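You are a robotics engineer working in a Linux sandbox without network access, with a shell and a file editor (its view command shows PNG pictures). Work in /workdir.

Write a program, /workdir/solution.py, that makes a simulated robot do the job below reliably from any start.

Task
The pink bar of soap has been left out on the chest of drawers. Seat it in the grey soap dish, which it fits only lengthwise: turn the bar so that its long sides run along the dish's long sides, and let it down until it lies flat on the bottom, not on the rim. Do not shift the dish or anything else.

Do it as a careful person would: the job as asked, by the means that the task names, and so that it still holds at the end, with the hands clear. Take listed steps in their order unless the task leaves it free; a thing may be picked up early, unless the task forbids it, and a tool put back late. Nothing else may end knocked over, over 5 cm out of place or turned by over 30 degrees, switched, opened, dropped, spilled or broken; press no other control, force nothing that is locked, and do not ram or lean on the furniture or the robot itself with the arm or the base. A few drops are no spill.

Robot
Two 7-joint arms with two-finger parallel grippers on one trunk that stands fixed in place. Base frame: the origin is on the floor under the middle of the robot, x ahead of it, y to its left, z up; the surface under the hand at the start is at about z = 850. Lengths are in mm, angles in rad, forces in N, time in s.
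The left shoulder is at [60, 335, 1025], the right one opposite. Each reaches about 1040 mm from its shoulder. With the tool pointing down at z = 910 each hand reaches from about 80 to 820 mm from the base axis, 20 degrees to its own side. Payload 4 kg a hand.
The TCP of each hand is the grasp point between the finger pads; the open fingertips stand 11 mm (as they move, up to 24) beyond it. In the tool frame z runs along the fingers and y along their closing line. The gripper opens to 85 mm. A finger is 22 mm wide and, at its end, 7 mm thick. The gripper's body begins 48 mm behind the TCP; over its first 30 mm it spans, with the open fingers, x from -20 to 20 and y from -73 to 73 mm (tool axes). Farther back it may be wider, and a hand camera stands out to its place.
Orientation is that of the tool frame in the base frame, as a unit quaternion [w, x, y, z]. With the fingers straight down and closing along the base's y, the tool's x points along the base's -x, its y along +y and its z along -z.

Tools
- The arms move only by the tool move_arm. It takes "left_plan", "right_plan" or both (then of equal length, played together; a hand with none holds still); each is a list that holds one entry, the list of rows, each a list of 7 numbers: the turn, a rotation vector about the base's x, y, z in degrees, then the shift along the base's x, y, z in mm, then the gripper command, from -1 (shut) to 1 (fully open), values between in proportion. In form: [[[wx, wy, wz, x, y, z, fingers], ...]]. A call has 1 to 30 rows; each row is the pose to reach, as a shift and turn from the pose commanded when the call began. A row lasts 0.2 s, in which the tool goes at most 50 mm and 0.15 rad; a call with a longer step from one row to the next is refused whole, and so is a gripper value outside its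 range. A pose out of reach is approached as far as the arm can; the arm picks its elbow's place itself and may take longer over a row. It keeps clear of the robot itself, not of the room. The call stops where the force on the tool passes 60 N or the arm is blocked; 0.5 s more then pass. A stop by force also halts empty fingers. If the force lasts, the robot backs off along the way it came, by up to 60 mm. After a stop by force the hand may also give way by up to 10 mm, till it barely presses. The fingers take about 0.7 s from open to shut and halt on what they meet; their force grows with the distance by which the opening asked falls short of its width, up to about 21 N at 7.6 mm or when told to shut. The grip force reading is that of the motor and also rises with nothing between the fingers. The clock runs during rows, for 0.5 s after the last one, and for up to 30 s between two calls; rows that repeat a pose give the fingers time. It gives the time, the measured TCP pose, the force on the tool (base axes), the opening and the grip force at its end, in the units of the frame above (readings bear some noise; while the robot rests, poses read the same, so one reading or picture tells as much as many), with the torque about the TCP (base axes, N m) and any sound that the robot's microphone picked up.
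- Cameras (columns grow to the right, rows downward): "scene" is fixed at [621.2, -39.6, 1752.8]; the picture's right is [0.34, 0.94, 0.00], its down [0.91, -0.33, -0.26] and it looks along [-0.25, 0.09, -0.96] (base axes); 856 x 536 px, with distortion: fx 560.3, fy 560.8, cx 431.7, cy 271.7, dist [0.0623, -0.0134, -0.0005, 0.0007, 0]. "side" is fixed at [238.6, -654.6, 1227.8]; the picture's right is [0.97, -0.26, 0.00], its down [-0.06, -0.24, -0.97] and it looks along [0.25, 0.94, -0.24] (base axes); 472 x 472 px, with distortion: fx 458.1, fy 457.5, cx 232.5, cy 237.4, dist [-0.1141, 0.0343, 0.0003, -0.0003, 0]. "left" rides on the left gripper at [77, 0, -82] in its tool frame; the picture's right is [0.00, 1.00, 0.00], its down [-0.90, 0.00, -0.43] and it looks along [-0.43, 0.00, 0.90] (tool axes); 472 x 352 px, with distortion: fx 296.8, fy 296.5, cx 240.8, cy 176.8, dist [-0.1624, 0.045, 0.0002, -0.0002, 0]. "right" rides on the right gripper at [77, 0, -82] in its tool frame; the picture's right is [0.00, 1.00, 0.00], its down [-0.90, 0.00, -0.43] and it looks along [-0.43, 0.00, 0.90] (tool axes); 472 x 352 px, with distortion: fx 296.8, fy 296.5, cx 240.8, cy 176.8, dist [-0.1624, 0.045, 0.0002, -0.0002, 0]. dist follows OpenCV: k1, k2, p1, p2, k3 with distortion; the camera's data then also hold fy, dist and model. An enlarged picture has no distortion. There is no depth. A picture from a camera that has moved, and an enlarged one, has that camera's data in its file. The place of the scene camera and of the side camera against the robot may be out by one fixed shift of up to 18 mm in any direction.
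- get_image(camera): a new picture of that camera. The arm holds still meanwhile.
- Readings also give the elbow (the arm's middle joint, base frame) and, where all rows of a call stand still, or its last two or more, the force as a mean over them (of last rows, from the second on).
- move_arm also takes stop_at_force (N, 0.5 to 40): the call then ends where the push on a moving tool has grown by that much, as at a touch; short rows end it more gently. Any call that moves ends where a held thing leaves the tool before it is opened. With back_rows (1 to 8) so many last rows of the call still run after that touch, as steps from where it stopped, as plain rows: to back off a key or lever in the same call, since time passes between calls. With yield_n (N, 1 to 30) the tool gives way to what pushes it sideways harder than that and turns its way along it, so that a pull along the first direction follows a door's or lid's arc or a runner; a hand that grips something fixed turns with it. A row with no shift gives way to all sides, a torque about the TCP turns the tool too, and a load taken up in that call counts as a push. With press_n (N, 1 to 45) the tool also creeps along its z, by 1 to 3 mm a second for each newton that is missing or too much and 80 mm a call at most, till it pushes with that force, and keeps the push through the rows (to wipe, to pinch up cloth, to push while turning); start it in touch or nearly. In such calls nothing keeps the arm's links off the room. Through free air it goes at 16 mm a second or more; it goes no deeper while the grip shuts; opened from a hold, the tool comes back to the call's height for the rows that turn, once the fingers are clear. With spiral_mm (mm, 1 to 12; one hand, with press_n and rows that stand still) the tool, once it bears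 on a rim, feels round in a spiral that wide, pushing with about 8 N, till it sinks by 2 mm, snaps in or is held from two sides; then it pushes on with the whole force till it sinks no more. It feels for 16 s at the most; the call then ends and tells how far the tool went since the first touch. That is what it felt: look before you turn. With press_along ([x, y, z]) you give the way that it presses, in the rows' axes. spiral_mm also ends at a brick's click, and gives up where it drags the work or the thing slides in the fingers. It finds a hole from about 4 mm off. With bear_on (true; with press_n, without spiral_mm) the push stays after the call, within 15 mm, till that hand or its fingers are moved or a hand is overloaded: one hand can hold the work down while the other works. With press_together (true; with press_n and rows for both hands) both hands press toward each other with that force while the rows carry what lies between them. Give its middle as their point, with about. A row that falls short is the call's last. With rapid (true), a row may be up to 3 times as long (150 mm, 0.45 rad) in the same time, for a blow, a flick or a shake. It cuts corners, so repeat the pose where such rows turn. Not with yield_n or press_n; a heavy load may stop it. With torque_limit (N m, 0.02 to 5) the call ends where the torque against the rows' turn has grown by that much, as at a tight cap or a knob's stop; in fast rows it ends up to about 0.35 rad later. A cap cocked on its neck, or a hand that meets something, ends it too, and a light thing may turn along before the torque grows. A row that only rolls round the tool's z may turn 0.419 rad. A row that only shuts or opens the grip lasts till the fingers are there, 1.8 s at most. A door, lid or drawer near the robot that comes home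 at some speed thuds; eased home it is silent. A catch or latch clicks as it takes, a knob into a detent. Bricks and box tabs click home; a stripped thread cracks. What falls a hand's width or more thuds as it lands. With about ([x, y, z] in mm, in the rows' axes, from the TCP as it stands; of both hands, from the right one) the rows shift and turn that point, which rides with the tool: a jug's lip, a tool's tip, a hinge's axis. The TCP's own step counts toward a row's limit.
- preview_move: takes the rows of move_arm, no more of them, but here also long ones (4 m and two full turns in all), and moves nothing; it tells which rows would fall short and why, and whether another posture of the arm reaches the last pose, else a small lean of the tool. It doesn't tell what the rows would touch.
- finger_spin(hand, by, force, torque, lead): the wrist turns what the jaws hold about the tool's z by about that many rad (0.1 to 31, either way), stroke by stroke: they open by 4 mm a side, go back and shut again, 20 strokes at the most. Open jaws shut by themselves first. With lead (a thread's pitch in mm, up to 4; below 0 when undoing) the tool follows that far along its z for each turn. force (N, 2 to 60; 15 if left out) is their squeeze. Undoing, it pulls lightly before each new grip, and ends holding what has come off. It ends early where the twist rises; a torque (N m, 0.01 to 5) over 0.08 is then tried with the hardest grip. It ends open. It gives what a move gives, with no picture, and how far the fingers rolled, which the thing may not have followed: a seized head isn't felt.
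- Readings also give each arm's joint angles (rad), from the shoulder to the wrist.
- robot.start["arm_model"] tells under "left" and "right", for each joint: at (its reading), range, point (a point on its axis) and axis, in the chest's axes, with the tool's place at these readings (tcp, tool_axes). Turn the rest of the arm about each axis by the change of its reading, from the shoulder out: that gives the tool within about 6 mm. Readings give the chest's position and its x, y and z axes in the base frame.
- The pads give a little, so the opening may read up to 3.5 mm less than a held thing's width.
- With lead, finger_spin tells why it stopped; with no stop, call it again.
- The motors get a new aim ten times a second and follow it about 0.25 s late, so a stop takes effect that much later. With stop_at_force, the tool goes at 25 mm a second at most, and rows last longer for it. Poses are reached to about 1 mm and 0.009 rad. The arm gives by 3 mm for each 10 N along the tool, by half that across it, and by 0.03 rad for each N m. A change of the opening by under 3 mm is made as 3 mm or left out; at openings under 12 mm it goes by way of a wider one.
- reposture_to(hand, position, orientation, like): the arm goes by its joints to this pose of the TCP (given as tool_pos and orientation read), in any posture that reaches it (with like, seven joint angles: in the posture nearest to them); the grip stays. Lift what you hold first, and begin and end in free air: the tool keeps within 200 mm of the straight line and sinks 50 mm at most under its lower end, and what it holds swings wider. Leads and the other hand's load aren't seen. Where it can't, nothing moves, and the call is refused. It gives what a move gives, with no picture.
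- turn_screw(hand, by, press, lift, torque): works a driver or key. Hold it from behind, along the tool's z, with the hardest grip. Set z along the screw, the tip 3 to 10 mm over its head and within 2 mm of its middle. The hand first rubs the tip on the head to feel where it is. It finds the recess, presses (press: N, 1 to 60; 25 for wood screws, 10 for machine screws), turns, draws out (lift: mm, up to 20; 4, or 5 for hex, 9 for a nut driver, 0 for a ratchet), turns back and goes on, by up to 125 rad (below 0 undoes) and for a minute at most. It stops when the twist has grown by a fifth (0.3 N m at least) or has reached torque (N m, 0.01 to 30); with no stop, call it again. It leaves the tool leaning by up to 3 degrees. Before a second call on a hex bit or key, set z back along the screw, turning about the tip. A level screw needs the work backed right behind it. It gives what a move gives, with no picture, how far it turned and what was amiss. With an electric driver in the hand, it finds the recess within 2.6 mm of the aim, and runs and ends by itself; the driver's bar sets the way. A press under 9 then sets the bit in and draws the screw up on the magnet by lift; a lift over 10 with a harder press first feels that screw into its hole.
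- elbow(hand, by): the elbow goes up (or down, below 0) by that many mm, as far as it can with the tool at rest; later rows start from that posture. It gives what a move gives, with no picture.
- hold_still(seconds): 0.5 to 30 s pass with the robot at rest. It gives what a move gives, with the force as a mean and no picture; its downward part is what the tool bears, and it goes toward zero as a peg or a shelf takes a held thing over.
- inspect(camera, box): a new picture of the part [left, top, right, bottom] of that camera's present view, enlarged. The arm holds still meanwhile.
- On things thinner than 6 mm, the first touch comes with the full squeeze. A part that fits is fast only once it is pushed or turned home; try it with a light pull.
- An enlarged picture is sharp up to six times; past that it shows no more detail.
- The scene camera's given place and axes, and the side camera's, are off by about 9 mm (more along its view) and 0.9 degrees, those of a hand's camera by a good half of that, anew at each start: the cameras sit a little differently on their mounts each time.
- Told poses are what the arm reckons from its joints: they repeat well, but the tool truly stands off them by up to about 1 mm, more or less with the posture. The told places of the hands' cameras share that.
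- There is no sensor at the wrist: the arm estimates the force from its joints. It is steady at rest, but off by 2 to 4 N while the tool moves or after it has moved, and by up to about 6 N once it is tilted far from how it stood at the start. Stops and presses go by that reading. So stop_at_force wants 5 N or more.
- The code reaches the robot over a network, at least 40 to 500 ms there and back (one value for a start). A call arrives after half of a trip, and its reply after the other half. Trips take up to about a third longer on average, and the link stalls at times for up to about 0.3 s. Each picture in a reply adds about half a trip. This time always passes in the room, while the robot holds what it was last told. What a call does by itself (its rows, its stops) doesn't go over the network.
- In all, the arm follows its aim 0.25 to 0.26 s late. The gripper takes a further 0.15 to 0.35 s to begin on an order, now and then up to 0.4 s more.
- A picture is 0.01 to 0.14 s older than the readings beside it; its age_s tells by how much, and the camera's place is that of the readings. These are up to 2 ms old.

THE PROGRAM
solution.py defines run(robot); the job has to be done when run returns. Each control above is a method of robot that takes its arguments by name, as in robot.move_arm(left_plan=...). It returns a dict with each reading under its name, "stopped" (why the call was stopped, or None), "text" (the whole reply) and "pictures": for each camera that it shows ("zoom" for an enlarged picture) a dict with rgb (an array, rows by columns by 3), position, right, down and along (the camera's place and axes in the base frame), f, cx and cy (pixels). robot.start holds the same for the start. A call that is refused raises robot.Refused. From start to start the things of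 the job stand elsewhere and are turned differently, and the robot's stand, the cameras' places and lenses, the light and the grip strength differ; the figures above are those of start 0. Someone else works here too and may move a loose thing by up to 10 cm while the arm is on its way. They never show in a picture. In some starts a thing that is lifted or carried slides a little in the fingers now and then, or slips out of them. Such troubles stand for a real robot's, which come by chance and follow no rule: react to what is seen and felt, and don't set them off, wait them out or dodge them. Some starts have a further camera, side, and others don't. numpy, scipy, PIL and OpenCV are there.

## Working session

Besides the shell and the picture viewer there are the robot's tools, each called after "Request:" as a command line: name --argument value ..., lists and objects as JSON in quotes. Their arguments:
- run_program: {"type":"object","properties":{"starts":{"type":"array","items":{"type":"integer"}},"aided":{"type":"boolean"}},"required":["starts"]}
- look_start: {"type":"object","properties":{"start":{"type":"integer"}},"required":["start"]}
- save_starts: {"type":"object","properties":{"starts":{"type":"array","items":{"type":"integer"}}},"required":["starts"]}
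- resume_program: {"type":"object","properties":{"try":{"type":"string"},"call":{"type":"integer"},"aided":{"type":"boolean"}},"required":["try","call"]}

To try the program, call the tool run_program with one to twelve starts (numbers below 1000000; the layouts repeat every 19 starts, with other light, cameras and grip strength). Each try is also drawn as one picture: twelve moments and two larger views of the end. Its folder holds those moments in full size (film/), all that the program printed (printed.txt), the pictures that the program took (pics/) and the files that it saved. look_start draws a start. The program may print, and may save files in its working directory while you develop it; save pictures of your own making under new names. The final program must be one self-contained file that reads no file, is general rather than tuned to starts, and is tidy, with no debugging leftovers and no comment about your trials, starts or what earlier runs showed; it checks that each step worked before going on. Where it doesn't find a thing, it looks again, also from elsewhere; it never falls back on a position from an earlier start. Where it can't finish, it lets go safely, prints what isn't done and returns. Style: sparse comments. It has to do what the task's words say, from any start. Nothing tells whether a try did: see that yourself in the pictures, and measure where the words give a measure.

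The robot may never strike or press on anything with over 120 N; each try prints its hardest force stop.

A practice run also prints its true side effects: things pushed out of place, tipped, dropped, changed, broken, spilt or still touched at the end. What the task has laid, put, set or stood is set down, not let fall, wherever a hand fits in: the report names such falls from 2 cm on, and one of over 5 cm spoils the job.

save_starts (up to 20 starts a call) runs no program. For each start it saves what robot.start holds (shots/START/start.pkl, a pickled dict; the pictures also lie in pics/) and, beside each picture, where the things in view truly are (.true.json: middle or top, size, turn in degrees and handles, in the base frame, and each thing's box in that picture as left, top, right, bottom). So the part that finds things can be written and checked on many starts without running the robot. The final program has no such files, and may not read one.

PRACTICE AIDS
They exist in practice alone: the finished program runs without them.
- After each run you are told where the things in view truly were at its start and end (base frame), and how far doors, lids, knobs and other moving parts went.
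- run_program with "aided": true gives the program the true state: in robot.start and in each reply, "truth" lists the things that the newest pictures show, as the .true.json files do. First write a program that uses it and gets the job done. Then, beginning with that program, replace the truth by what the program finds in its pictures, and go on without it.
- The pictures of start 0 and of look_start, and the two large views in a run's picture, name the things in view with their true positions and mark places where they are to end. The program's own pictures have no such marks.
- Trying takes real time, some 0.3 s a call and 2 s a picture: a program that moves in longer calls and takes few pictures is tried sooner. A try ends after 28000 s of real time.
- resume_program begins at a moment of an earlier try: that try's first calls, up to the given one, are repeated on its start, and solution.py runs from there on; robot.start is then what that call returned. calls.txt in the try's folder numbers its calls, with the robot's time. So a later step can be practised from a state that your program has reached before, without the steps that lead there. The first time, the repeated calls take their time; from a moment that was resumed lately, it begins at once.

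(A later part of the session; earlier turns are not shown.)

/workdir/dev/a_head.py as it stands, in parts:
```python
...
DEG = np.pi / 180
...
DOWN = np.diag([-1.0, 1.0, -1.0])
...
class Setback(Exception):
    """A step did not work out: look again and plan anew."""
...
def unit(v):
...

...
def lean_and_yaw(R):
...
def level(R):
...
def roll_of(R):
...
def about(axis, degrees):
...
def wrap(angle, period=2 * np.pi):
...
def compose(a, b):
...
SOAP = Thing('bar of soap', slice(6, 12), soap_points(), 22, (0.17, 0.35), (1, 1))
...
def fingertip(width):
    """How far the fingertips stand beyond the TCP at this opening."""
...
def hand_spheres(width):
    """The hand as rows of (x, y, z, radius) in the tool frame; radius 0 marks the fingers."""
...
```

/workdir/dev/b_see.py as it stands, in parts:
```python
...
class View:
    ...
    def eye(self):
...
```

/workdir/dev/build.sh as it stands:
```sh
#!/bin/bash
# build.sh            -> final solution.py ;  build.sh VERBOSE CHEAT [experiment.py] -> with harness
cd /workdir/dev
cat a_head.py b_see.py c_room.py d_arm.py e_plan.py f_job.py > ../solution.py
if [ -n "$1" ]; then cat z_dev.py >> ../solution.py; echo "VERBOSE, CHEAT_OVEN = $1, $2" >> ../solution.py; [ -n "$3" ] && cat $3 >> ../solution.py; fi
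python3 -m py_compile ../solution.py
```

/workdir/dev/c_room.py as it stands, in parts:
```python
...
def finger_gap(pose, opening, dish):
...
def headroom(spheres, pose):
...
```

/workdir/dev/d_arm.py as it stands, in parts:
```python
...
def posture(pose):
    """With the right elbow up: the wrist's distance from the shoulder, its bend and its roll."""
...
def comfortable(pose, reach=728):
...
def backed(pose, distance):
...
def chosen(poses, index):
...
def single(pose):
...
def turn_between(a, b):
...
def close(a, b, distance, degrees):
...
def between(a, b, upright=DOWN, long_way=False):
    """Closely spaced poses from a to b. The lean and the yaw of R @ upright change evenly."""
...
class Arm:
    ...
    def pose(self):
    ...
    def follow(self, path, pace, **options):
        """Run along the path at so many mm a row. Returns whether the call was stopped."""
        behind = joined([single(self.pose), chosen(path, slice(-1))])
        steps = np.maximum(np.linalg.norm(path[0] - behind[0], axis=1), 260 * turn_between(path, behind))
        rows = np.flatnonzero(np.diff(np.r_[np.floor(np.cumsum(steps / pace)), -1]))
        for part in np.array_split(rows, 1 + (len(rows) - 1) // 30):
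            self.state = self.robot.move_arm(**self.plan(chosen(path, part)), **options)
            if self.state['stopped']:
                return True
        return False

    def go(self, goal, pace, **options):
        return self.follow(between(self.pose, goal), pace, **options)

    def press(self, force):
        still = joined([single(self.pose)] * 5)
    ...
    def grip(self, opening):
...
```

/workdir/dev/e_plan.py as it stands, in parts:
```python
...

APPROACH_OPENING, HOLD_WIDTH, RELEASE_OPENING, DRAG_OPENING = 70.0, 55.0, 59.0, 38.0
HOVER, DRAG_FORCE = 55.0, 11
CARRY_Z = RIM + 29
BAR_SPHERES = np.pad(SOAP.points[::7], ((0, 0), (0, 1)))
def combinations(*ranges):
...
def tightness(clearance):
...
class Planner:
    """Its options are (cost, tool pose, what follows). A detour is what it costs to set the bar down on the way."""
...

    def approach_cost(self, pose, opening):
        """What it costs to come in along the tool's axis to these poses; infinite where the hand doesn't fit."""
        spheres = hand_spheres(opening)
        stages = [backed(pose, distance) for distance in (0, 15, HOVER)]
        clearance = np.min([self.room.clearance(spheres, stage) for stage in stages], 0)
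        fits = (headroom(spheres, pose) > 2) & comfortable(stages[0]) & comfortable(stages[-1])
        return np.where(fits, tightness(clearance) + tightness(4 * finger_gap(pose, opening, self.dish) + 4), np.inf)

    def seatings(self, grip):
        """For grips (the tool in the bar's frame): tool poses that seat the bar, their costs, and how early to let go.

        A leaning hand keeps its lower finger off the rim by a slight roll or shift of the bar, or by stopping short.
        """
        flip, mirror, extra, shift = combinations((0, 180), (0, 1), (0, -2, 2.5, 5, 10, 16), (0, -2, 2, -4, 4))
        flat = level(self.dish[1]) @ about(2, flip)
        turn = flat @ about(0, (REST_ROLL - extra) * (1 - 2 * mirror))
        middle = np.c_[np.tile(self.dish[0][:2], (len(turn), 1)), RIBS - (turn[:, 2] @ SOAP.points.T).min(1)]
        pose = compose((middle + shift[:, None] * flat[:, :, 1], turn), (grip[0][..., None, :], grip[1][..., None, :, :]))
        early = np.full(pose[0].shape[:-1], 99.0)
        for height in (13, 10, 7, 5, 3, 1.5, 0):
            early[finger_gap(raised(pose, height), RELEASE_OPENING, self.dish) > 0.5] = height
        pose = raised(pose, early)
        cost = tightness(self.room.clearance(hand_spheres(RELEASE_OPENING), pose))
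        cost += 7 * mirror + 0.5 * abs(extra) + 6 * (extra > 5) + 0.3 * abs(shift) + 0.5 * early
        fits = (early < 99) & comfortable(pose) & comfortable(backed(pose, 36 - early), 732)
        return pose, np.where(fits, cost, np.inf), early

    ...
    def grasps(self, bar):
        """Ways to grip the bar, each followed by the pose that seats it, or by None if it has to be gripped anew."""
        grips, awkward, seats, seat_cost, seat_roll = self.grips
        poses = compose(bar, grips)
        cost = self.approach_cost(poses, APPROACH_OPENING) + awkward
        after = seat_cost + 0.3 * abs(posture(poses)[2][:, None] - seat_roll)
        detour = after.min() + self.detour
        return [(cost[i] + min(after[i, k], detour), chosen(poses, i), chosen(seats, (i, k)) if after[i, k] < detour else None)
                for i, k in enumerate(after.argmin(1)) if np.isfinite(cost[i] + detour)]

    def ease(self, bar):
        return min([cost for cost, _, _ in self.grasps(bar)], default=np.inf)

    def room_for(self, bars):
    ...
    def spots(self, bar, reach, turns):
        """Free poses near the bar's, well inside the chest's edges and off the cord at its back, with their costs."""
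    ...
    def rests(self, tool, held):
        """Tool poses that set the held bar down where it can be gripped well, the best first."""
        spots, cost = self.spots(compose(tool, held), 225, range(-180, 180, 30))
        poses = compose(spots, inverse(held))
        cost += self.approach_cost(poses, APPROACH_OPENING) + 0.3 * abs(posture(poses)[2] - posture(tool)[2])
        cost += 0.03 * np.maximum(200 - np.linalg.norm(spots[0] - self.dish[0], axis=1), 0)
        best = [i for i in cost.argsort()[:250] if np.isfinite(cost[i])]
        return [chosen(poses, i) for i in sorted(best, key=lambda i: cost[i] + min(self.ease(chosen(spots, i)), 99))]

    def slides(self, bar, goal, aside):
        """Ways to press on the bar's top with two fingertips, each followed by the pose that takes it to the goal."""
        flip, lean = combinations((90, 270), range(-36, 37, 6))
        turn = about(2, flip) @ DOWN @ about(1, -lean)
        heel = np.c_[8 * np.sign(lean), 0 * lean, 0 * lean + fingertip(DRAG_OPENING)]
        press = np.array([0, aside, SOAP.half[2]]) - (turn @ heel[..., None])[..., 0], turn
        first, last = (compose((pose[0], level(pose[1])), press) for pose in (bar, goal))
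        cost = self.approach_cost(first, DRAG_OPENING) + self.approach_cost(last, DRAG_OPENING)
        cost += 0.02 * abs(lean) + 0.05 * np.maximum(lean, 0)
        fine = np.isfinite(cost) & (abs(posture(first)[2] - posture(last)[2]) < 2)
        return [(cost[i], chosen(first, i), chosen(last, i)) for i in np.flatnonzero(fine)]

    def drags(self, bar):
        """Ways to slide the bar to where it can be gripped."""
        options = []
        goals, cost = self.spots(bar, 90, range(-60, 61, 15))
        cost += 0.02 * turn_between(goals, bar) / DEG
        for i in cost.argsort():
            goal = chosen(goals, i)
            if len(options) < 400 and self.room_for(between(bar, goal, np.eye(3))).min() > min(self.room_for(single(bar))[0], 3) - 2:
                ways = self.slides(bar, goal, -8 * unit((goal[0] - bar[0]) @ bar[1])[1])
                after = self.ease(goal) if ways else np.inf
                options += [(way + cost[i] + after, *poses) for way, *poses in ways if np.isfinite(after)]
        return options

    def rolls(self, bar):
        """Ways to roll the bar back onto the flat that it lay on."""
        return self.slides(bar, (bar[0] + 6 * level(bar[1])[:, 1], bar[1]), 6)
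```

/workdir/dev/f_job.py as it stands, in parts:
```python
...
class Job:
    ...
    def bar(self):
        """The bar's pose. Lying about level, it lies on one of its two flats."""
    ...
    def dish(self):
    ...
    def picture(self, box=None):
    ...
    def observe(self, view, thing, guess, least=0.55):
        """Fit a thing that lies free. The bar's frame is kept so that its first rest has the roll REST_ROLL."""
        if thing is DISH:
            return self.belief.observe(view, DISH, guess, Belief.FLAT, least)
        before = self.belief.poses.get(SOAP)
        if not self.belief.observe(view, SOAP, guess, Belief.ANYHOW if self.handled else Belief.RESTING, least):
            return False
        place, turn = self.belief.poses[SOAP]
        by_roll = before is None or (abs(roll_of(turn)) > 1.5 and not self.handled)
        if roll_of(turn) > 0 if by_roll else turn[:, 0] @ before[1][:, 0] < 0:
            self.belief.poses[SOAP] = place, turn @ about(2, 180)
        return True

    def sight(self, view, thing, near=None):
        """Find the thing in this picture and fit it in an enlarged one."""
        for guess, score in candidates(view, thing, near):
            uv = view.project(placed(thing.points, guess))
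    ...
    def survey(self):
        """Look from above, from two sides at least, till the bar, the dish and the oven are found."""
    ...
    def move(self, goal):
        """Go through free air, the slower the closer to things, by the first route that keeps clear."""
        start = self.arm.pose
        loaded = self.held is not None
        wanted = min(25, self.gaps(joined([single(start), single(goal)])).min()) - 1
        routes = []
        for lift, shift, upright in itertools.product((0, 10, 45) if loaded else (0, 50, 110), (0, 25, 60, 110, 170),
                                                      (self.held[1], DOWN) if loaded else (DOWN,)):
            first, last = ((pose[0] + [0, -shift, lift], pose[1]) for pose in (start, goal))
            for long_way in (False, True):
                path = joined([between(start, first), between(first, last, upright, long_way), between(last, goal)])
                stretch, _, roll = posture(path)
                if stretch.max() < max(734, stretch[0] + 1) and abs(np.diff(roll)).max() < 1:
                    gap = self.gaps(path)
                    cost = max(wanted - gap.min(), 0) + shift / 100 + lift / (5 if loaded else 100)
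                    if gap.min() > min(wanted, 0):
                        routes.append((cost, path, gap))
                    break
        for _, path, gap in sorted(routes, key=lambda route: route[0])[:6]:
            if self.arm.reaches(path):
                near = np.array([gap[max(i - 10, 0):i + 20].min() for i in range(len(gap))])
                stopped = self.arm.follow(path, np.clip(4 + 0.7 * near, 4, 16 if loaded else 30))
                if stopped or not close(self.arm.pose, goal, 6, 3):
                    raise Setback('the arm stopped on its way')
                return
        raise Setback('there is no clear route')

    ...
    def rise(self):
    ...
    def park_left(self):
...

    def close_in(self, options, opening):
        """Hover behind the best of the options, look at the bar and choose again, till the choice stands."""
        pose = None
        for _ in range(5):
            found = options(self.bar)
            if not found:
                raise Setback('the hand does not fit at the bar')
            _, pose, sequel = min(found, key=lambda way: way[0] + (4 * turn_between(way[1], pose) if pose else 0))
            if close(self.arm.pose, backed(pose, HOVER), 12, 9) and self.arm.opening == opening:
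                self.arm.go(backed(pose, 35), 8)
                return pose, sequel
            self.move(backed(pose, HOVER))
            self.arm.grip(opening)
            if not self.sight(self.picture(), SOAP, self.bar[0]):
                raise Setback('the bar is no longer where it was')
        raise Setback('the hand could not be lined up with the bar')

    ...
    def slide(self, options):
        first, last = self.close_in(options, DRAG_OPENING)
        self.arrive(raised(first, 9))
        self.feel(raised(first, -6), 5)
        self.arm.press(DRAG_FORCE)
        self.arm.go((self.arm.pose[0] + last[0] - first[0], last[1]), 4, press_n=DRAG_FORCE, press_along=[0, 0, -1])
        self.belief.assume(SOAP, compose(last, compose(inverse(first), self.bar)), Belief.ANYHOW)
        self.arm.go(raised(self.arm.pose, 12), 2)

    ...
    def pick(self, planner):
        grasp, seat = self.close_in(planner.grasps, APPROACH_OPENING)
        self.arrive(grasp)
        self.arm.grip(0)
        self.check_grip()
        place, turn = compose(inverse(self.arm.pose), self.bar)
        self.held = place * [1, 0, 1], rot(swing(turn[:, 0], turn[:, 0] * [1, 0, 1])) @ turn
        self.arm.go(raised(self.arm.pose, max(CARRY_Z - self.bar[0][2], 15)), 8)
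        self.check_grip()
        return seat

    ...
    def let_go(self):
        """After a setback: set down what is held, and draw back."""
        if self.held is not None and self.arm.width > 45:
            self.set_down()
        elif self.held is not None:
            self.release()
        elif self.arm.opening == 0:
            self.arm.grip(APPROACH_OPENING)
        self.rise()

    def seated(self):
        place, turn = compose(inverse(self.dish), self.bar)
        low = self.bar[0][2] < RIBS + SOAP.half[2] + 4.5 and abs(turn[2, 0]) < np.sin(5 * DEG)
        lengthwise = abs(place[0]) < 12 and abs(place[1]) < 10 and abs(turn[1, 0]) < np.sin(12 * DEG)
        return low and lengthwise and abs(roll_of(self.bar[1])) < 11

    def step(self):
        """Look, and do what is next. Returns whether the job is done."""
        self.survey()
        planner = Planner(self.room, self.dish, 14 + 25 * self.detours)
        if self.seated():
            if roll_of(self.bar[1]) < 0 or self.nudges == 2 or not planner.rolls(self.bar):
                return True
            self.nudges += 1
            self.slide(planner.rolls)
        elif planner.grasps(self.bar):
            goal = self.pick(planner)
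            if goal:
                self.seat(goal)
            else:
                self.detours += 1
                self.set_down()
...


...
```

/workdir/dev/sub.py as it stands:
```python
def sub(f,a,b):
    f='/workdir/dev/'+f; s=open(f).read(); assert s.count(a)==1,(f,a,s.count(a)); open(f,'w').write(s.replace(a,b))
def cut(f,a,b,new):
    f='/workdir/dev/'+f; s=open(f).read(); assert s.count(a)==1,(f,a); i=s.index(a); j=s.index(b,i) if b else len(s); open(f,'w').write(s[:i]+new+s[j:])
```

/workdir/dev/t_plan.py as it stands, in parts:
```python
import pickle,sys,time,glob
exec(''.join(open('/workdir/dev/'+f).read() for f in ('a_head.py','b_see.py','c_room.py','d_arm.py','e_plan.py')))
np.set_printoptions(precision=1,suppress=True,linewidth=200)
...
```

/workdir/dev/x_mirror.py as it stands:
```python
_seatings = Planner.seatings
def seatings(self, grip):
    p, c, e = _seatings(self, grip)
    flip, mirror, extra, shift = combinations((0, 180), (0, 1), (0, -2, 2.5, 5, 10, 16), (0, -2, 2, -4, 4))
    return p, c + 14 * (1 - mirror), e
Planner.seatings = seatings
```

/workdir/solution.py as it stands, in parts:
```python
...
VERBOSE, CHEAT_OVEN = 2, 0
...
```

Request:
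run_program --starts '[38,47]' --aided true

```text
start 38: the program ran to its end; ended at 322 s after 206 calls; force stops 0; side effects: none; picture: runs/019_start38/film.png
truly, at the start (base frame, mm): bar of soap middle [411.0, 73.0, 865.0], turned -3.0 degrees; soap dish middle [670.0, 33.0, 862.0], turned -91.0 degrees; mini oven temperature dial middle [383.0, 159.0, 1042.0], turned to -0.0 degrees (shut 0.0, open 270.0); mini oven timer dial middle [383.0, 159.0, 944.0], turned to 0.0 degrees (shut 0.0, open 270.0); mini oven door middle [397.0, 379.0, 993.0], turned to -0.0 degrees (shut 0.0, open 88.0); polymer clay bear middle [451.0, -106.0, 857.0], turned -100.0 degrees; small baking tin middle [450.0, -71.0, 857.0], turned 90.0 degrees; polymer clay heart middle [449.0, -36.0, 857.0], turned -100.0 degrees; dial middle [650.0, -201.0, 898.0], turned to 0.0 degrees (shut 0.0, open 355.0); kitchen timer middle [650.0, -201.0, 867.0], turned -90.0 degrees; mini oven plug middle [838.0, -50.0, 1050.0], turned -90.0 degrees
truly, at the end (base frame, mm): bar of soap middle [407.0, 84.0, 865.0], turned 15.0 degrees; soap dish middle [670.0, 33.0, 862.0], turned -91.0 degrees; mini oven timer dial middle [383.0, 159.0, 944.0], turned to 0.0 degrees (shut 0.0, open 270.0); polymer clay heart middle [449.0, -36.0, 857.0], turned -100.0 degrees; mini oven temperature dial middle [383.0, 159.0, 1042.0], turned to -0.0 degrees (shut 0.0, open 270.0); small baking tin middle [450.0, -71.0, 857.0], turned 90.0 degrees; polymer clay bear middle [451.0, -106.0, 857.0], turned -100.0 degrees; top chest drawer middle [510.0, 150.0, 721.0], slid to 0.0 (shut 0.0, open 393.0); mini oven door middle [397.0, 379.0, 993.0], turned to -0.0 degrees (shut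 0.0, open 88.0); dial middle [650.0, -201.0, 898.0], turned to 0.0 degrees (shut 0.0, open 355.0); kitchen timer middle [650.0, -201.0, 867.0], turned -90.0 degrees; mini oven cord middle [793.0, 23.0, 890.0]; second chest drawer middle [509.0, 150.0, 545.0], slid to 0.0 (shut 0.0, open 393.0); mini oven plug middle [838.0, -50.0, 1050.0], turned -90.0 degrees
truly, parts that move: mini oven temperature dial turns from 0 (shut) to 270 (open) degrees: -0 at the start, -0 to -0 on the way, -0 at the end; mini oven timer dial turns from 0 (shut) to 270 (open) degrees: 0 at the start, 0 to 0 on the way, 0 at the end; mini oven door turns from 0 (shut) to 88 (open) degrees: -0 at the start, -0 to -0 on the way, -0 at the end; dial turns from 0 (shut) to 355 (open) degrees: 0 at the start, 0 to 0 on the way, 0 at the end; top chest drawer slides from 0 (shut) to 393 (open) mm: 0 at the start, 0 to 0 on the way, 0 at the end; second chest drawer slides from 0 (shut) to 393 (open) mm: 0 at the start, 0 to 0 on the way, 0 at the end
  oven 124.3 126.0
TRIAL 38 11 0 turn 30 -> 8 [0. 0. 0.] t 0 0 lean 36
TRIAL 38 11 0 turn 30 -> 11 [1. 1. 0.] t 0 0 lean 36
TRIAL 38 20 0 turn -30 -> -2 [-3.  0.  0.] t 0 0 lean 35
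TRIAL 38 20 0 turn -30 -> -2 [-1.  0.  0.] t 0 0 lean 35
TRIAL 52 11 0 turn -30 -> -4 [-1.  2.  0.] t 0 0 lean 36
TRIAL 52 11 0 turn 30 -> 0 [ 0. -1.  0.] t 0 0 lean 36
TRIAL 52 20 0 turn 30 -> 7 [0. 2. 0.] t 0 0 lean 36
TRIAL 52 20 0 turn -30 -> -17 [1. 2. 0.] t 0 11 lean 35
TRIAL 60 15 0 turn 30 -> 26 [-2.  0.  0.] t 11 0 lean 36
TRIAL 60 15 0 turn -30 -> -27 [0. 3. 0.] t 0 0 lean 36
TRIAL 38 6 0 turn 30 -> 9 [1. 0. 0.] t 0 0 lean 36
TRIAL 38 6 0 turn 30 -> 9 [0. 2. 0.] t 0 0 lean 36
cpu 12

start 47: the program ran to its end; ended at 162 s after 152 calls; force stops 0; side effects: none; picture: runs/019_start47/film.png
truly, at the start (base frame, mm): bar of soap middle [667.0, 71.0, 865.0], turned -17.0 degrees; soap dish middle [652.0, -50.0, 862.0], turned 90.0 degrees; mini oven temperature dial middle [383.0, 209.0, 1042.0], turned to -0.0 degrees (shut 0.0, open 270.0); mini oven timer dial middle [383.0, 209.0, 944.0], turned to 0.0 degrees (shut 0.0, open 270.0); mini oven door middle [397.0, 429.0, 993.0], turned to -0.0 degrees (shut 0.0, open 88.0); polymer clay bear middle [523.0, -85.0, 857.0], turned -100.0 degrees; small baking tin middle [522.0, -50.0, 857.0], turned 90.0 degrees; polymer clay heart middle [521.0, -15.0, 857.0], turned -100.0 degrees; dial middle [722.0, -180.0, 898.0], turned to 0.0 degrees (shut 0.0, open 355.0); kitchen timer middle [722.0, -180.0, 867.0], turned -90.0 degrees; top chest drawer middle [510.0, 200.0, 721.0], slid to 0.0 (shut 0.0, open 393.0); mini oven plug middle [838.0, 0.0, 1050.0], turned -90.0 degrees
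truly, at the end (base frame, mm): bar of soap middle [667.0, 75.0, 865.0], turned 2.0 degrees; soap dish middle [652.0, -50.0, 862.0], turned 90.0 degrees; mini oven plug middle [838.0, 0.0, 1050.0], turned -90.0 degrees; mini oven door middle [397.0, 429.0, 993.0], turned to -0.0 degrees (shut 0.0, open 88.0); mini oven temperature dial middle [383.0, 209.0, 1042.0], turned to -0.0 degrees (shut 0.0, open 270.0); mini oven cord middle [793.0, 73.0, 890.0]; polymer clay heart middle [521.0, -15.0, 857.0], turned -100.0 degrees; small baking tin middle [522.0, -50.0, 857.0], turned 90.0 degrees; dial middle [722.0, -180.0, 898.0], turned to 0.0 degrees (shut 0.0, open 355.0); polymer clay bear middle [523.0, -85.0, 857.0], turned -100.0 degrees; kitchen timer middle [722.0, -180.0, 867.0], turned -90.0 degrees; mini oven timer dial middle [383.0, 209.0, 944.0], turned to 0.0 degrees (shut 0.0, open 270.0)
truly, parts that move: mini oven temperature dial turns from 0 (shut) to 270 (open) degrees: -0 at the start, -0 to -0 on the way, -0 at the end; mini oven timer dial turns from 0 (shut) to 270 (open) degrees: 0 at the start, 0 to 0 on the way, 0 at the end; mini oven door turns from 0 (shut) to 88 (open) degrees: -0 at the start, -0 to -0 on the way, -0 at the end; dial turns from 0 (shut) to 355 (open) degrees: 0 at the start, 0 to 0 on the way, 0 at the end; top chest drawer slides from 0 (shut) to 393 (open) mm: 0 at the start, 0 to 0 on the way, 0 at the end; second chest drawer slides from 0 (shut) to 393 (open) mm: 0 at the start, 0 to 0 on the way, 0 at the end
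  oven 177.7 176.0
TRIAL 38 11 0 turn 30 -> 19 [0. 4. 0.] t 0 0 lean 24
setback the hand does not fit at the bar
  let_go t40 w 37.4 [667  75 865] y2 t0 [652 -50 862] y90 t0
TRIAL 38 11 0 turn 30 -> 0 [0. 0. 0.] t 0 0 lean 35
setback the hand does not fit at the bar
  let_go t51 w 85.3 [667  75 865] y2 t0 [652 -50 862] y90 t0
TRIAL 38 20 0 turn 30 -> 0 [0. 0. 0.] t 0 0 lean 35
setback the hand does not fit at the bar
  let_go t62 w 85.3 [667  75 865] y2 t0 [652 -50 862] y90 t0
TRIAL 38 20 0 turn 30 -> 0 [0. 0. 0.] t 0 0 lean 35
setback the hand does not fit at the bar
  let_go t73 w 85.3 [667  75 865] y2 t0 [652 -50 862] y90 t0
TRIAL 52 11 0 turn 30 -> 0 [0. 0. 0.] t 0 0 lean 35
setback the hand does not fit at the bar
  let_go t85 w 85.3 [667  75 865] y2 t0 [652 -50 862] y90 t0
TRIAL 52 11 0 turn 30 -> 0 [0. 0. 0.] t 0 0 lean 35
setback the hand does not fit at the bar
  let_go t96 w 85.3 [667  75 865] y2 t0 [652 -50 862] y90 t0
TRIAL 52 20 0 turn 30 -> 0 [0. 0. 0.] t 0 0 lean 35
setback the hand does not fit at the bar
  let_go t107 w 85.3 [667  75 865] y2 t0 [652 -50 862] y90 t0
TRIAL 52 20 0 turn 30 -> 0 [0. 0. 0.] t 0 0 lean 35
setback the hand does not fit at the bar
  let_go t118 w 85.3 [667  75 865] y2 t0 [652 -50 862] y90 t0
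TRIAL 60 15 0 turn 30 -> 0 [0. 0. 0.] t 0 0 lean 35
setback the hand does not fit at the bar
  let_go t128 w 85.3 [667  75 865] y2 t0 [652 -50 862] y90 t0
TRIAL 60 15 0 turn 30 -> 0 [0. 0. 0.] t 0 0 lean 35
setback the hand does not fit at the bar
  let_go t139 w 85.3 [667  75 865] y2 t0 [652 -50 862] y90 t0
TRIAL 38 6 0 turn 30 -> 0 [0. 0. 0.] t 0 0 lean 35
setback the hand does not fit at the bar
  let_go t150 w 85.3 [667  75 865] y2 t0 [652 -50 862] y90 t0
TRIAL 38 6 0 turn 30 -> 0 [0. 0. 0.] t 0 0 lean 35
cpu 24
```

```bash
cd /workdir/dev; cat > x_slide.py <<'E'
def EXPERIMENT(robot):
    global DRAG_OPENING, DRAG_FORCE, VERBOSE
    job = Job(robot); job.park_left(); job.survey()
    planner = Planner(job.room, job.dish)
    home = job.bar
    for opening, force in [(60, 11), (66, 11), (66, 15), (72, 11), (72, 15)]:
        DRAG_OPENING, DRAG_FORCE = float(opening), force
        for shift, turn in (([15, -15, 0], 30), ([0, 0, 0], 0), ([50, -10, 0], 0), ([0, 0, 0], 0)):
            t0 = dict(TRUTH['bar of soap'])
            goal = home[0] + shift, about(2, turn) @ home[1]
            want = goal[0] - job.bar[0], wrap(lean_and_yaw(goal[1])[1] - lean_and_yaw(job.bar[1])[1], np.pi) / DEG
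            def options(bar):
                g = goal[0], about(2, wrap(lean_and_yaw(goal[1])[1] - lean_and_yaw(bar[1])[1], np.pi) / DEG) @ bar[1]
                return planner.slides(bar, g, -8 * unit((g[0] - bar[0]) @ bar[1])[1])
            if not options(job.bar):
                print('none'); continue
            try:
                job.slide(options)
                job.rise(); job.sight(job.picture(), SOAP, job.bar[0])
            except Setback as e:
                print('setback', e); job.let_go(); job.survey()
            t1 = TRUTH['bar of soap']
            print('TRIAL', opening, force, 'want', want[0][:2].round(), '%.0f' % want[1], '->', (np.array(t1['centre']) - t0['centre'])[:2], '%.0f' % wrap(t1['yaw'] - t0['yaw'], 180), 't', t1['tilt'], 'lean %.0f' % (np.arccos(-job.arm.pose[1][2, 2]) / DEG))
for _n in ('slide',): setattr(Job, _n, getattr(Job, _n).__closure__[0].cell_contents)
E
./build.sh 2 0 x_slide.py; cd ..; python3 -c "import solution; print(solution.Job.slide)"
```

```text
<function Job.slide at 0x7f035449b560>
```

Request:
run_program --starts '[38]' --aided true

```text
start 38: the program ran to its end; ended at 473 s after 330 calls; force stops 0; side effects: none; picture: runs/020_start38/film.png
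truly, at the start (base frame, mm): bar of soap middle [411.0, 73.0, 865.0], turned -3.0 degrees; soap dish middle [670.0, 33.0, 862.0], turned -91.0 degrees; mini oven temperature dial middle [383.0, 159.0, 1042.0], turned to -0.0 degrees (shut 0.0, open 270.0); mini oven timer dial middle [383.0, 159.0, 944.0], turned to 0.0 degrees (shut 0.0, open 270.0); mini oven door middle [397.0, 379.0, 993.0], turned to -0.0 degrees (shut 0.0, open 88.0); polymer clay bear middle [451.0, -106.0, 857.0], turned -100.0 degrees; small baking tin middle [450.0, -71.0, 857.0], turned 90.0 degrees; polymer clay heart middle [449.0, -36.0, 857.0], turned -100.0 degrees; dial middle [650.0, -201.0, 898.0], turned to 0.0 degrees (shut 0.0, open 355.0); kitchen timer middle [650.0, -201.0, 867.0], turned -90.0 degrees; mini oven plug middle [838.0, -50.0, 1050.0], turned -90.0 degrees
truly, at the end (base frame, mm): bar of soap middle [416.0, 73.0, 865.0], turned -2.0 degrees; soap dish middle [670.0, 33.0, 862.0], turned -91.0 degrees; polymer clay heart middle [449.0, -36.0, 857.0], turned -100.0 degrees; mini oven timer dial middle [383.0, 159.0, 944.0], turned to 0.0 degrees (shut 0.0, open 270.0); small baking tin middle [450.0, -71.0, 857.0], turned 90.0 degrees; mini oven temperature dial middle [383.0, 159.0, 1042.0], turned to -0.0 degrees (shut 0.0, open 270.0); polymer clay bear middle [451.0, -106.0, 857.0], turned -100.0 degrees; top chest drawer middle [510.0, 150.0, 721.0], slid to 0.0 (shut 0.0, open 393.0); mini oven door middle [397.0, 379.0, 993.0], turned to -0.0 degrees (shut 0.0, open 88.0); dial middle [650.0, -201.0, 898.0], turned to 0.0 degrees (shut 0.0, open 355.0); kitchen timer middle [650.0, -201.0, 867.0], turned -90.0 degrees; mini oven cord middle [793.0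, 23.0, 890.0]; second chest drawer middle [509.0, 150.0, 545.0], slid to 0.0 (shut 0.0, open 393.0); mini oven plug middle [838.0, -50.0, 1050.0], turned -90.0 degrees
truly, parts that move: mini oven temperature dial turns from 0 (shut) to 270 (open) degrees: -0 at the start, -0 to -0 on the way, -0 at the end; mini oven timer dial turns from 0 (shut) to 270 (open) degrees: 0 at the start, 0 to 0 on the way, 0 at the end; mini oven door turns from 0 (shut) to 88 (open) degrees: -0 at the start, -0 to -0 on the way, -0 at the end; dial turns from 0 (shut) to 355 (open) degrees: 0 at the start, 0 to 0 on the way, 0 at the end; top chest drawer slides from 0 (shut) to 393 (open) mm: 0 at the start, 0 to 0 on the way, 0 at the end; second chest drawer slides from 0 (shut) to 393 (open) mm: 0 at the start, 0 to 0 on the way, 0 at the end
  oven 124.4 126.0
TRIAL 60 11 want [ 15. -15.] 30 -> [37. -1.] 11 t 11 lean 35
TRIAL 60 11 want [-37.   1.] -11 -> [-36.   2.] -9 t 11 lean 36
TRIAL 60 11 want [ 49. -11.] -2 -> [48. -7.] 2 t 11 lean 36
TRIAL 60 11 want [-50.   5.] -3 -> [-49.   6.] -4 t 11 lean 36
TRIAL 66 11 want [ 14. -15.] 30 -> [ 14. -13.] 30 t 11 lean 36
TRIAL 66 11 want [-15.  13.] -29 -> [-15.  14.] -29 t 11 lean 36
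TRIAL 66 11 want [ 51. -12.] -0 -> [50. -7.] 1 t 11 lean 36
TRIAL 66 11 want [-49.   6.] -1 -> [-45.   7.] -2 t 11 lean 36
TRIAL 66 15 want [ 11. -17.] 31 -> [ 11. -14.] 31 t 11 lean 35
TRIAL 66 15 want [-16.  13.] -30 -> [-17.  17.] -29 t 11 lean 36
TRIAL 66 15 want [ 52. -14.] -2 -> [ 50. -18.] -4 t 0 lean 35
TRIAL 66 15 want [-49.  13.] 3 -> [-45.  18.] 2 t 11 lean 36
TRIAL 72 11 want [ 12. -19.] 31 -> [ 12. -17.] 30 t 11 lean 23
TRIAL 72 11 want [-15.  13.] -30 -> [-18.  15.] -29 t 11 lean 36
TRIAL 72 11 want [ 52. -12.] -0 -> [ 52. -13.] 0 t 11 lean 36
TRIAL 72 11 want [-49.  10.] -0 -> [-45.  12.] -1 t 11 lean 36
TRIAL 72 15 want [ 11. -16.] 30 -> [ 11. -14.] 31 t 11 lean 36
TRIAL 72 15 want [-16.  13.] -30 -> [-19.  15.] -31 t 11 lean 36
TRIAL 72 15 want [ 54. -12.] 0 -> [53. -9.] 1 t 11 lean 36
TRIAL 72 15 want [-49.   7.] 0 -> [-44.   7.] 0 t 11 lean 36
cpu 19
```

```bash
cd /workdir/dev; cat > x_text.py <<'E'
def EXPERIMENT(robot):
    print(robot.start['stopped']); print(robot.start['text'][:2500])
E
./build.sh 2 0 x_text.py
```

```text
(no output)
```

Request:
resume_program --try "runs/017_start38" --call 56

```text
start 38: the program ran to its end; ended at 101 s after 0 calls; force stops 0; side effects: none; picture: runs/021_start38/film.png
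truly, at the start (base frame, mm): bar of soap middle [411.0, 73.0, 865.0], turned -3.0 degrees; soap dish middle [670.0, 33.0, 862.0], turned -91.0 degrees; mini oven temperature dial middle [383.0, 159.0, 1042.0], turned to -0.0 degrees (shut 0.0, open 270.0); mini oven timer dial middle [383.0, 159.0, 944.0], turned to 0.0 degrees (shut 0.0, open 270.0); mini oven door middle [397.0, 379.0, 993.0], turned to -0.0 degrees (shut 0.0, open 88.0); polymer clay bear middle [451.0, -106.0, 857.0], turned -100.0 degrees; small baking tin middle [450.0, -71.0, 857.0], turned 90.0 degrees; polymer clay heart middle [449.0, -36.0, 857.0], turned -100.0 degrees; dial middle [650.0, -201.0, 898.0], turned to 0.0 degrees (shut 0.0, open 355.0); kitchen timer middle [650.0, -201.0, 867.0], turned -90.0 degrees; mini oven plug middle [838.0, -50.0, 1050.0], turned -90.0 degrees
truly, at the end (base frame, mm): bar of soap middle [537.0, 28.0, 869.0], turned -89.0 degrees; soap dish middle [670.0, 33.0, 862.0], turned -91.0 degrees; polymer clay heart middle [449.0, -36.0, 857.0], turned -100.0 degrees; small baking tin middle [450.0, -71.0, 857.0], turned 90.0 degrees; polymer clay bear middle [451.0, -106.0, 857.0], turned -100.0 degrees; mini oven timer dial middle [383.0, 159.0, 944.0], turned to 0.0 degrees (shut 0.0, open 270.0); mini oven temperature dial middle [383.0, 159.0, 1042.0], turned to -0.0 degrees (shut 0.0, open 270.0); top chest drawer middle [510.0, 150.0, 721.0], slid to 0.0 (shut 0.0, open 393.0); dial middle [650.0, -201.0, 898.0], turned to 0.0 degrees (shut 0.0, open 355.0); kitchen timer middle [650.0, -201.0, 867.0], turned -90.0 degrees; mini oven cord middle [793.0, 23.0, 890.0]; mini oven door middle [397.0, 379.0, 993.0], turned to -0.0 degrees (shut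 0.0, open 88.0); mini oven plug middle [838.0, -50.0, 1050.0], turned -90.0 degrees; second chest drawer middle [509.0, 150.0, 545.0], slid to 0.0 (shut 0.0, open 393.0)
truly, parts that move: mini oven temperature dial turns from 0 (shut) to 270 (open) degrees: -0 at the start, -0 to -0 on the way, -0 at the end; mini oven timer dial turns from 0 (shut) to 270 (open) degrees: 0 at the start, 0 to 0 on the way, 0 at the end; mini oven door turns from 0 (shut) to 88 (open) degrees: -0 at the start, -0 to -0 on the way, -0 at the end; dial turns from 0 (shut) to 355 (open) degrees: 0 at the start, 0 to 0 on the way, 0 at the end; top chest drawer slides from 0 (shut) to 393 (open) mm: 0 at the start, 0 to 0 on the way, 0 at the end; second chest drawer slides from 0 (shut) to 393 (open) mm: 0 at the start, 0 to 0 on the way, 0 at the end
stopped in row 21 (right hand): the held thing left the tool; the commanded pose is now the measured one
time: 100.8
left_tool_pos: [230.3, 400.2, 1225.4]
left_orientation: [0.0, 0.0, 1.0, 0.0]
left_ft_force: [-1.9, 0.3, 0.9]
left_ft_torque: [-0.05, -0.07, 0.06]
left_gripper_width: 85.1
left_grip_force: 0.1
left_joint angles: [0.667, -0.387, 0.534, 1.515, 0.209, 1.957, 3.056]
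left_elbow: [-59.0, 431.1, 1415.9]
right_tool_pos: [517.6, 22.5, 918.9]
right_orientation: [-0.023, 0.753, 0.652, 0.08]
right_ft_force: [-0.7, -0.6, -0.8]
right_ft_torque: [0.22, -0.08, -0.07]
right_gripper_width: 22.8
right_grip_force: 2.1
right_joint angles: [0.475, 0.649, -0.253, 1.398, 0.119, 0.955, 0.7]
right_elbow: [286.9, -218.8, 1360.9]
right joints allow a turn about the tool's z of: [4.538, -2.967]
chest position: [-0.1, 0.1, 1024.8]
chest axes: [[1.0, 0.0, 0.0], [0.0, 1.0, 0.0], [0.0, 0.0, 1.0]]
stopped in row 21 (right hand): the held thing left the tool; the commanded pose is now the measured one
cpu 0
```

```bash
cd /workdir/dev; python3 - <<'E'
from sub import *
sub('e_plan.py', "APPROACH_OPENING, HOLD_WIDTH, RELEASE_OPENING, DRAG_OPENING = 70.0, 55.0, 59.0, 38.0\nHOVER, DRAG_FORCE = 55.0, 11\n",
 "APPROACH_OPENING, HOLD_WIDTH, RELEASE_OPENING = 70.0, 55.0, 59.0\nHOVER, DRAG_FORCE = 55.0, 11\n")
cut('e_plan.py', "    def approach_cost(", "    def seatings(", '''    def approach_cost(self, pose):
        """What it costs to come in along the tool's axis to these poses; infinite where the hand doesn't fit."""
        spheres = hand_spheres(APPROACH_OPENING)
        stages = [backed(pose, distance) for distance in (0, 15, HOVER)]
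        clearance = np.min([self.room.clearance(spheres, stage) for stage in stages], 0)
        cost = tightness(clearance) + tightness(4 * finger_gap(pose, APPROACH_OPENING, self.dish) + 4)
        return np.where((headroom(spheres, pose) > 2) & comfortable(stages[0]) & comfortable(stages[-1]), cost, np.inf)

''')
sub('e_plan.py', "self.approach_cost(poses, APPROACH_OPENING) + awkward", "self.approach_cost(poses) + awkward")
sub('e_plan.py', "self.approach_cost(poses, APPROACH_OPENING) + 0.3", "self.approach_cost(poses) + 0.3")
cut('e_plan.py', "    def slides(", None, '''    def slides(self, bar, goal, aside):
        """Ways to press on the bar's shoulders with the fingertips, each followed by the pose that slides it home."""
        flip, lean = combinations((90, 270), range(-36, 37, 6))
        turn = about(2, flip) @ DOWN @ about(1, -lean)
        heel = np.c_[8 * np.sign(lean), 0 * lean, 0 * lean + fingertip(APPROACH_OPENING)]
        press = np.array([0, aside, SOAP.half[2] - 1]) - (turn @ heel[..., None])[..., 0], turn
        first, last = (compose((pose[0], level(pose[1])), press) for pose in (bar, goal))
        cost = self.approach_cost(first) + self.approach_cost(last) + 0.02 * abs(lean) + 0.05 * np.maximum(lean, 0)
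        fine = np.isfinite(cost) & (abs(posture(first)[2] - posture(last)[2]) < 2)
        return [(cost[i], chosen(first, i), chosen(last, i)) for i in np.flatnonzero(fine)]

    def drags(self, bar):
        """Ways to slide the bar to where it can be gripped."""
        options = []
        goals, cost = self.spots(bar, 90, range(-60, 61, 15))
        cost += 0.02 * turn_between(goals, bar) / DEG
        least = min(self.room_for(single(bar))[0], 3) - 2
        for i in cost.argsort():
            goal = chosen(goals, i)
            if len(options) < 400 and self.room_for(between(bar, goal, np.eye(3))).min() > least:
                ways = self.slides(bar, goal, -8 * unit((goal[0] - bar[0]) @ bar[1])[1])
                after = self.ease(goal) if ways else np.inf
                options += [(way + cost[i] + after, *poses) for way, *poses in ways if np.isfinite(after)]
        return options

    def settles(self, bar):
        """Ways to slide the seated bar to the dish's middle, pressing so that it ends on the flat that it lay on."""
        turn = level(self.dish[1]) @ about(2, 180 * (bar[1][:, 0] @ self.dish[1][:, 0] < 0))
        middle = np.r_[self.dish[0][:2], bar[0][2]] + 3 * (roll_of(bar[1]) > 0) * turn[:, 1]
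        return self.slides(bar, (middle, turn), 4 if (middle - bar[0]) @ turn[:, 1] > 2 else 12)
''')
sub('e_plan.py', "        pose = compose((middle + shift[:, None] * flat[:, :, 1], turn), (grip[0][..., None, :], grip[1][..., None, :, :]))\n",
 "        bars = middle + shift[:, None] * flat[:, :, 1], turn\n        pose = compose(bars, (grip[0][..., None, :], grip[1][..., None, :, :]))\n")
cut('e_plan.py', "        return [(cost[i] + min(after[i, k], detour)", "    def ease(", '''        return [(cost[i] + min(after[i, k], detour), chosen(poses, i),
                 chosen(seats, (i, k)) if after[i, k] < detour else None)
                for i, k in enumerate(after.argmin(1)) if np.isfinite(cost[i] + detour)]

''')
sub('f_job.py', "def close_in(self, options, opening):", "def close_in(self, options):")
sub('f_job.py', "and self.arm.opening == opening:", "and self.arm.opening == APPROACH_OPENING:")
sub('f_job.py', "            self.arm.grip(opening)\n", "            self.arm.grip(APPROACH_OPENING)\n")
sub('f_job.py', "self.close_in(options, DRAG_OPENING)", "self.close_in(options)")
sub('f_job.py', "self.close_in(planner.grasps, APPROACH_OPENING)", "self.close_in(planner.grasps)")
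sub('f_job.py', '''            if roll_of(self.bar[1]) < 0 or self.nudges == 2 or not planner.rolls(self.bar):
                return True
            self.nudges += 1
            self.slide(planner.rolls)
''', '''            aside = abs((self.bar[0] - self.dish[0]) @ self.dish[1][:, 1])
            if (roll_of(self.bar[1]) < 0 and aside < 5.5) or self.nudges == 3 or not planner.settles(self.bar):
                return True
            self.nudges += 1
            self.slide(planner.settles)
''')
sub('f_job.py', '''                stopped = self.arm.follow(path, np.clip(4 + 0.7 * near, 4, 16 if loaded else 30))
                if stopped or not close(self.arm.pose, goal, 6, 3):
                    raise Setback('the arm stopped on its way')
''', '''                self.arm.follow(path, np.clip(4 + 0.7 * near, 4, 16 if loaded else 30))
                if self.arm.state['stopped'] or not close(self.arm.pose, goal, 6, 3):
                    raise Setback(self.arm.state['stopped'] or 'the arm fell short of its goal')
''')
sub('d_arm.py', '''        """Run along the path at so many mm a row. Returns whether the call was stopped."""''', '''        """Run along the path at so many mm a row, till its end or a stop."""''')
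sub('d_arm.py', '''                return True
        return False

    def go(self, goal, pace, **options):
        return self.follow(''', '''                return

    def go(self, goal, pace, **options):
        self.follow(''')
sub('f_job.py', "abs(place[1]) < 10 and", "abs(place[1]) < 13 and")
E
grep -n "DRAG_OPENING\|rolls" *.py | grep -v "^x_"; ./build.sh 2 0 x_mirror.py; cd ..; python3 dev/t_plan.py runs/015_start29 runs/018_start38 | tail -5; cat dev/t_plan.py
```

```text
safe_v1.py:559:APPROACH_OPENING, HOLD_WIDTH, RELEASE_OPENING, DRAG_OPENING = 70.0, 55.0, 59.0, 38.0
safe_v1.py:664:        heel = np.c_[8 * np.sign(lean), 0 * lean, 0 * lean + fingertip(DRAG_OPENING)]
safe_v1.py:667:        cost = self.approach_cost(first, DRAG_OPENING) + self.approach_cost(last, DRAG_OPENING)
safe_v1.py:685:    def rolls(self, bar):
safe_v1.py:910:        first, last = self.close_in(options, DRAG_OPENING)
safe_v1.py:997:            if roll_of(self.bar[1]) < 0 or self.nudges == 2 or not planner.rolls(self.bar):
safe_v1.py:1000:            self.slide(planner.rolls)
runs/015_start29 back 778.0 grasps 52 direct 52 ease 3.3 seat min 0.0 1.4s best direct True rests 152 [423.1 155.9 865. ] 130 ease 2.2 0.8s
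runs/018_start38 back 828.0 grasps 0 direct 0 ease inf seat min 0.6 1.5s drags 359 10.2 [  7.8 -11.1   0. ] 45 1.7s
import pickle,sys,time,glob
exec(''.join(open('/workdir/dev/'+f).read() for f in ('a_head.py','b_see.py','c_room.py','d_arm.py','e_plan.py')))
np.set_printoptions(precision=1,suppress=True,linewidth=200)
def tool(l):
    q=l['last']['right_orientation']; return np.array(l['last']['right_tool_pos']),Rotation.from_quat(q[1:]+q[:1]).as_matrix()
def hid(l):
    f=finger_points(l['last']['right_gripper_width']); return [placed(f*[1,s,1],tool(l)) for s in (-1,1)]
def load(r):
    L=pickle.load(open(r+'/log.pkl','rb')); k=[i for i,l in enumerate(L) if 'oven' in l][0]
    least,_,y0,mount=L[k]['oven']
    views=[View(l['pic'],mount,hid(l)) for l in L[:k+1] if l['tag'].startswith('right') and not l['tag'].startswith('rightz')]
    P={}
    for l in L[:k+1]:
        for n,ok,p,m in l.get('fits',[]):
            if ok: P[n]=p
    bar=P['bar of soap']
    if roll_of(bar[1])>0: bar=bar[0],bar[1]@about(2,180)
    return views,least,y0,bar,P['soap dish'],L
if __name__=='__main__':
  for r in sys.argv[1:]:
    views,least,y0,bar,dish,L=load(r); room=Room(views,y0,dish); t=time.time(); P=Planner(room,dish,14); G=P.grasps(bar)
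    print(r,'back',room.back,'grasps',len(G),'direct',sum(g[2] is not None for g in G),'ease %.1f'%P.ease(bar),'seat min %.1f'%P.grips[3].min(),'%.1fs'%(time.time()-t),end=' ')
    t=time.time()
    if not G:
        D=P.drags(bar); b=min(D,key=lambda w:w[0]); print('drags',len(D),'%.1f'%b[0],b[2][0]-b[1][0],'%.0f'%(turn_between(b[1],b[2])/DEG),'%.1fs'%(time.time()-t))
    else:
        b=min(G,key=lambda w:w[0]); held=compose(inverse(b[1]),bar); R=P.rests(b[1],held); s=compose(R[0],held)
        print('best direct',b[2] is not None,'rests',len(R),s[0],'%.0f'%(lean_and_yaw(s[1])[1]/DEG),'ease %.1f'%P.ease(s),'%.1fs'%(time.time()-t))
```

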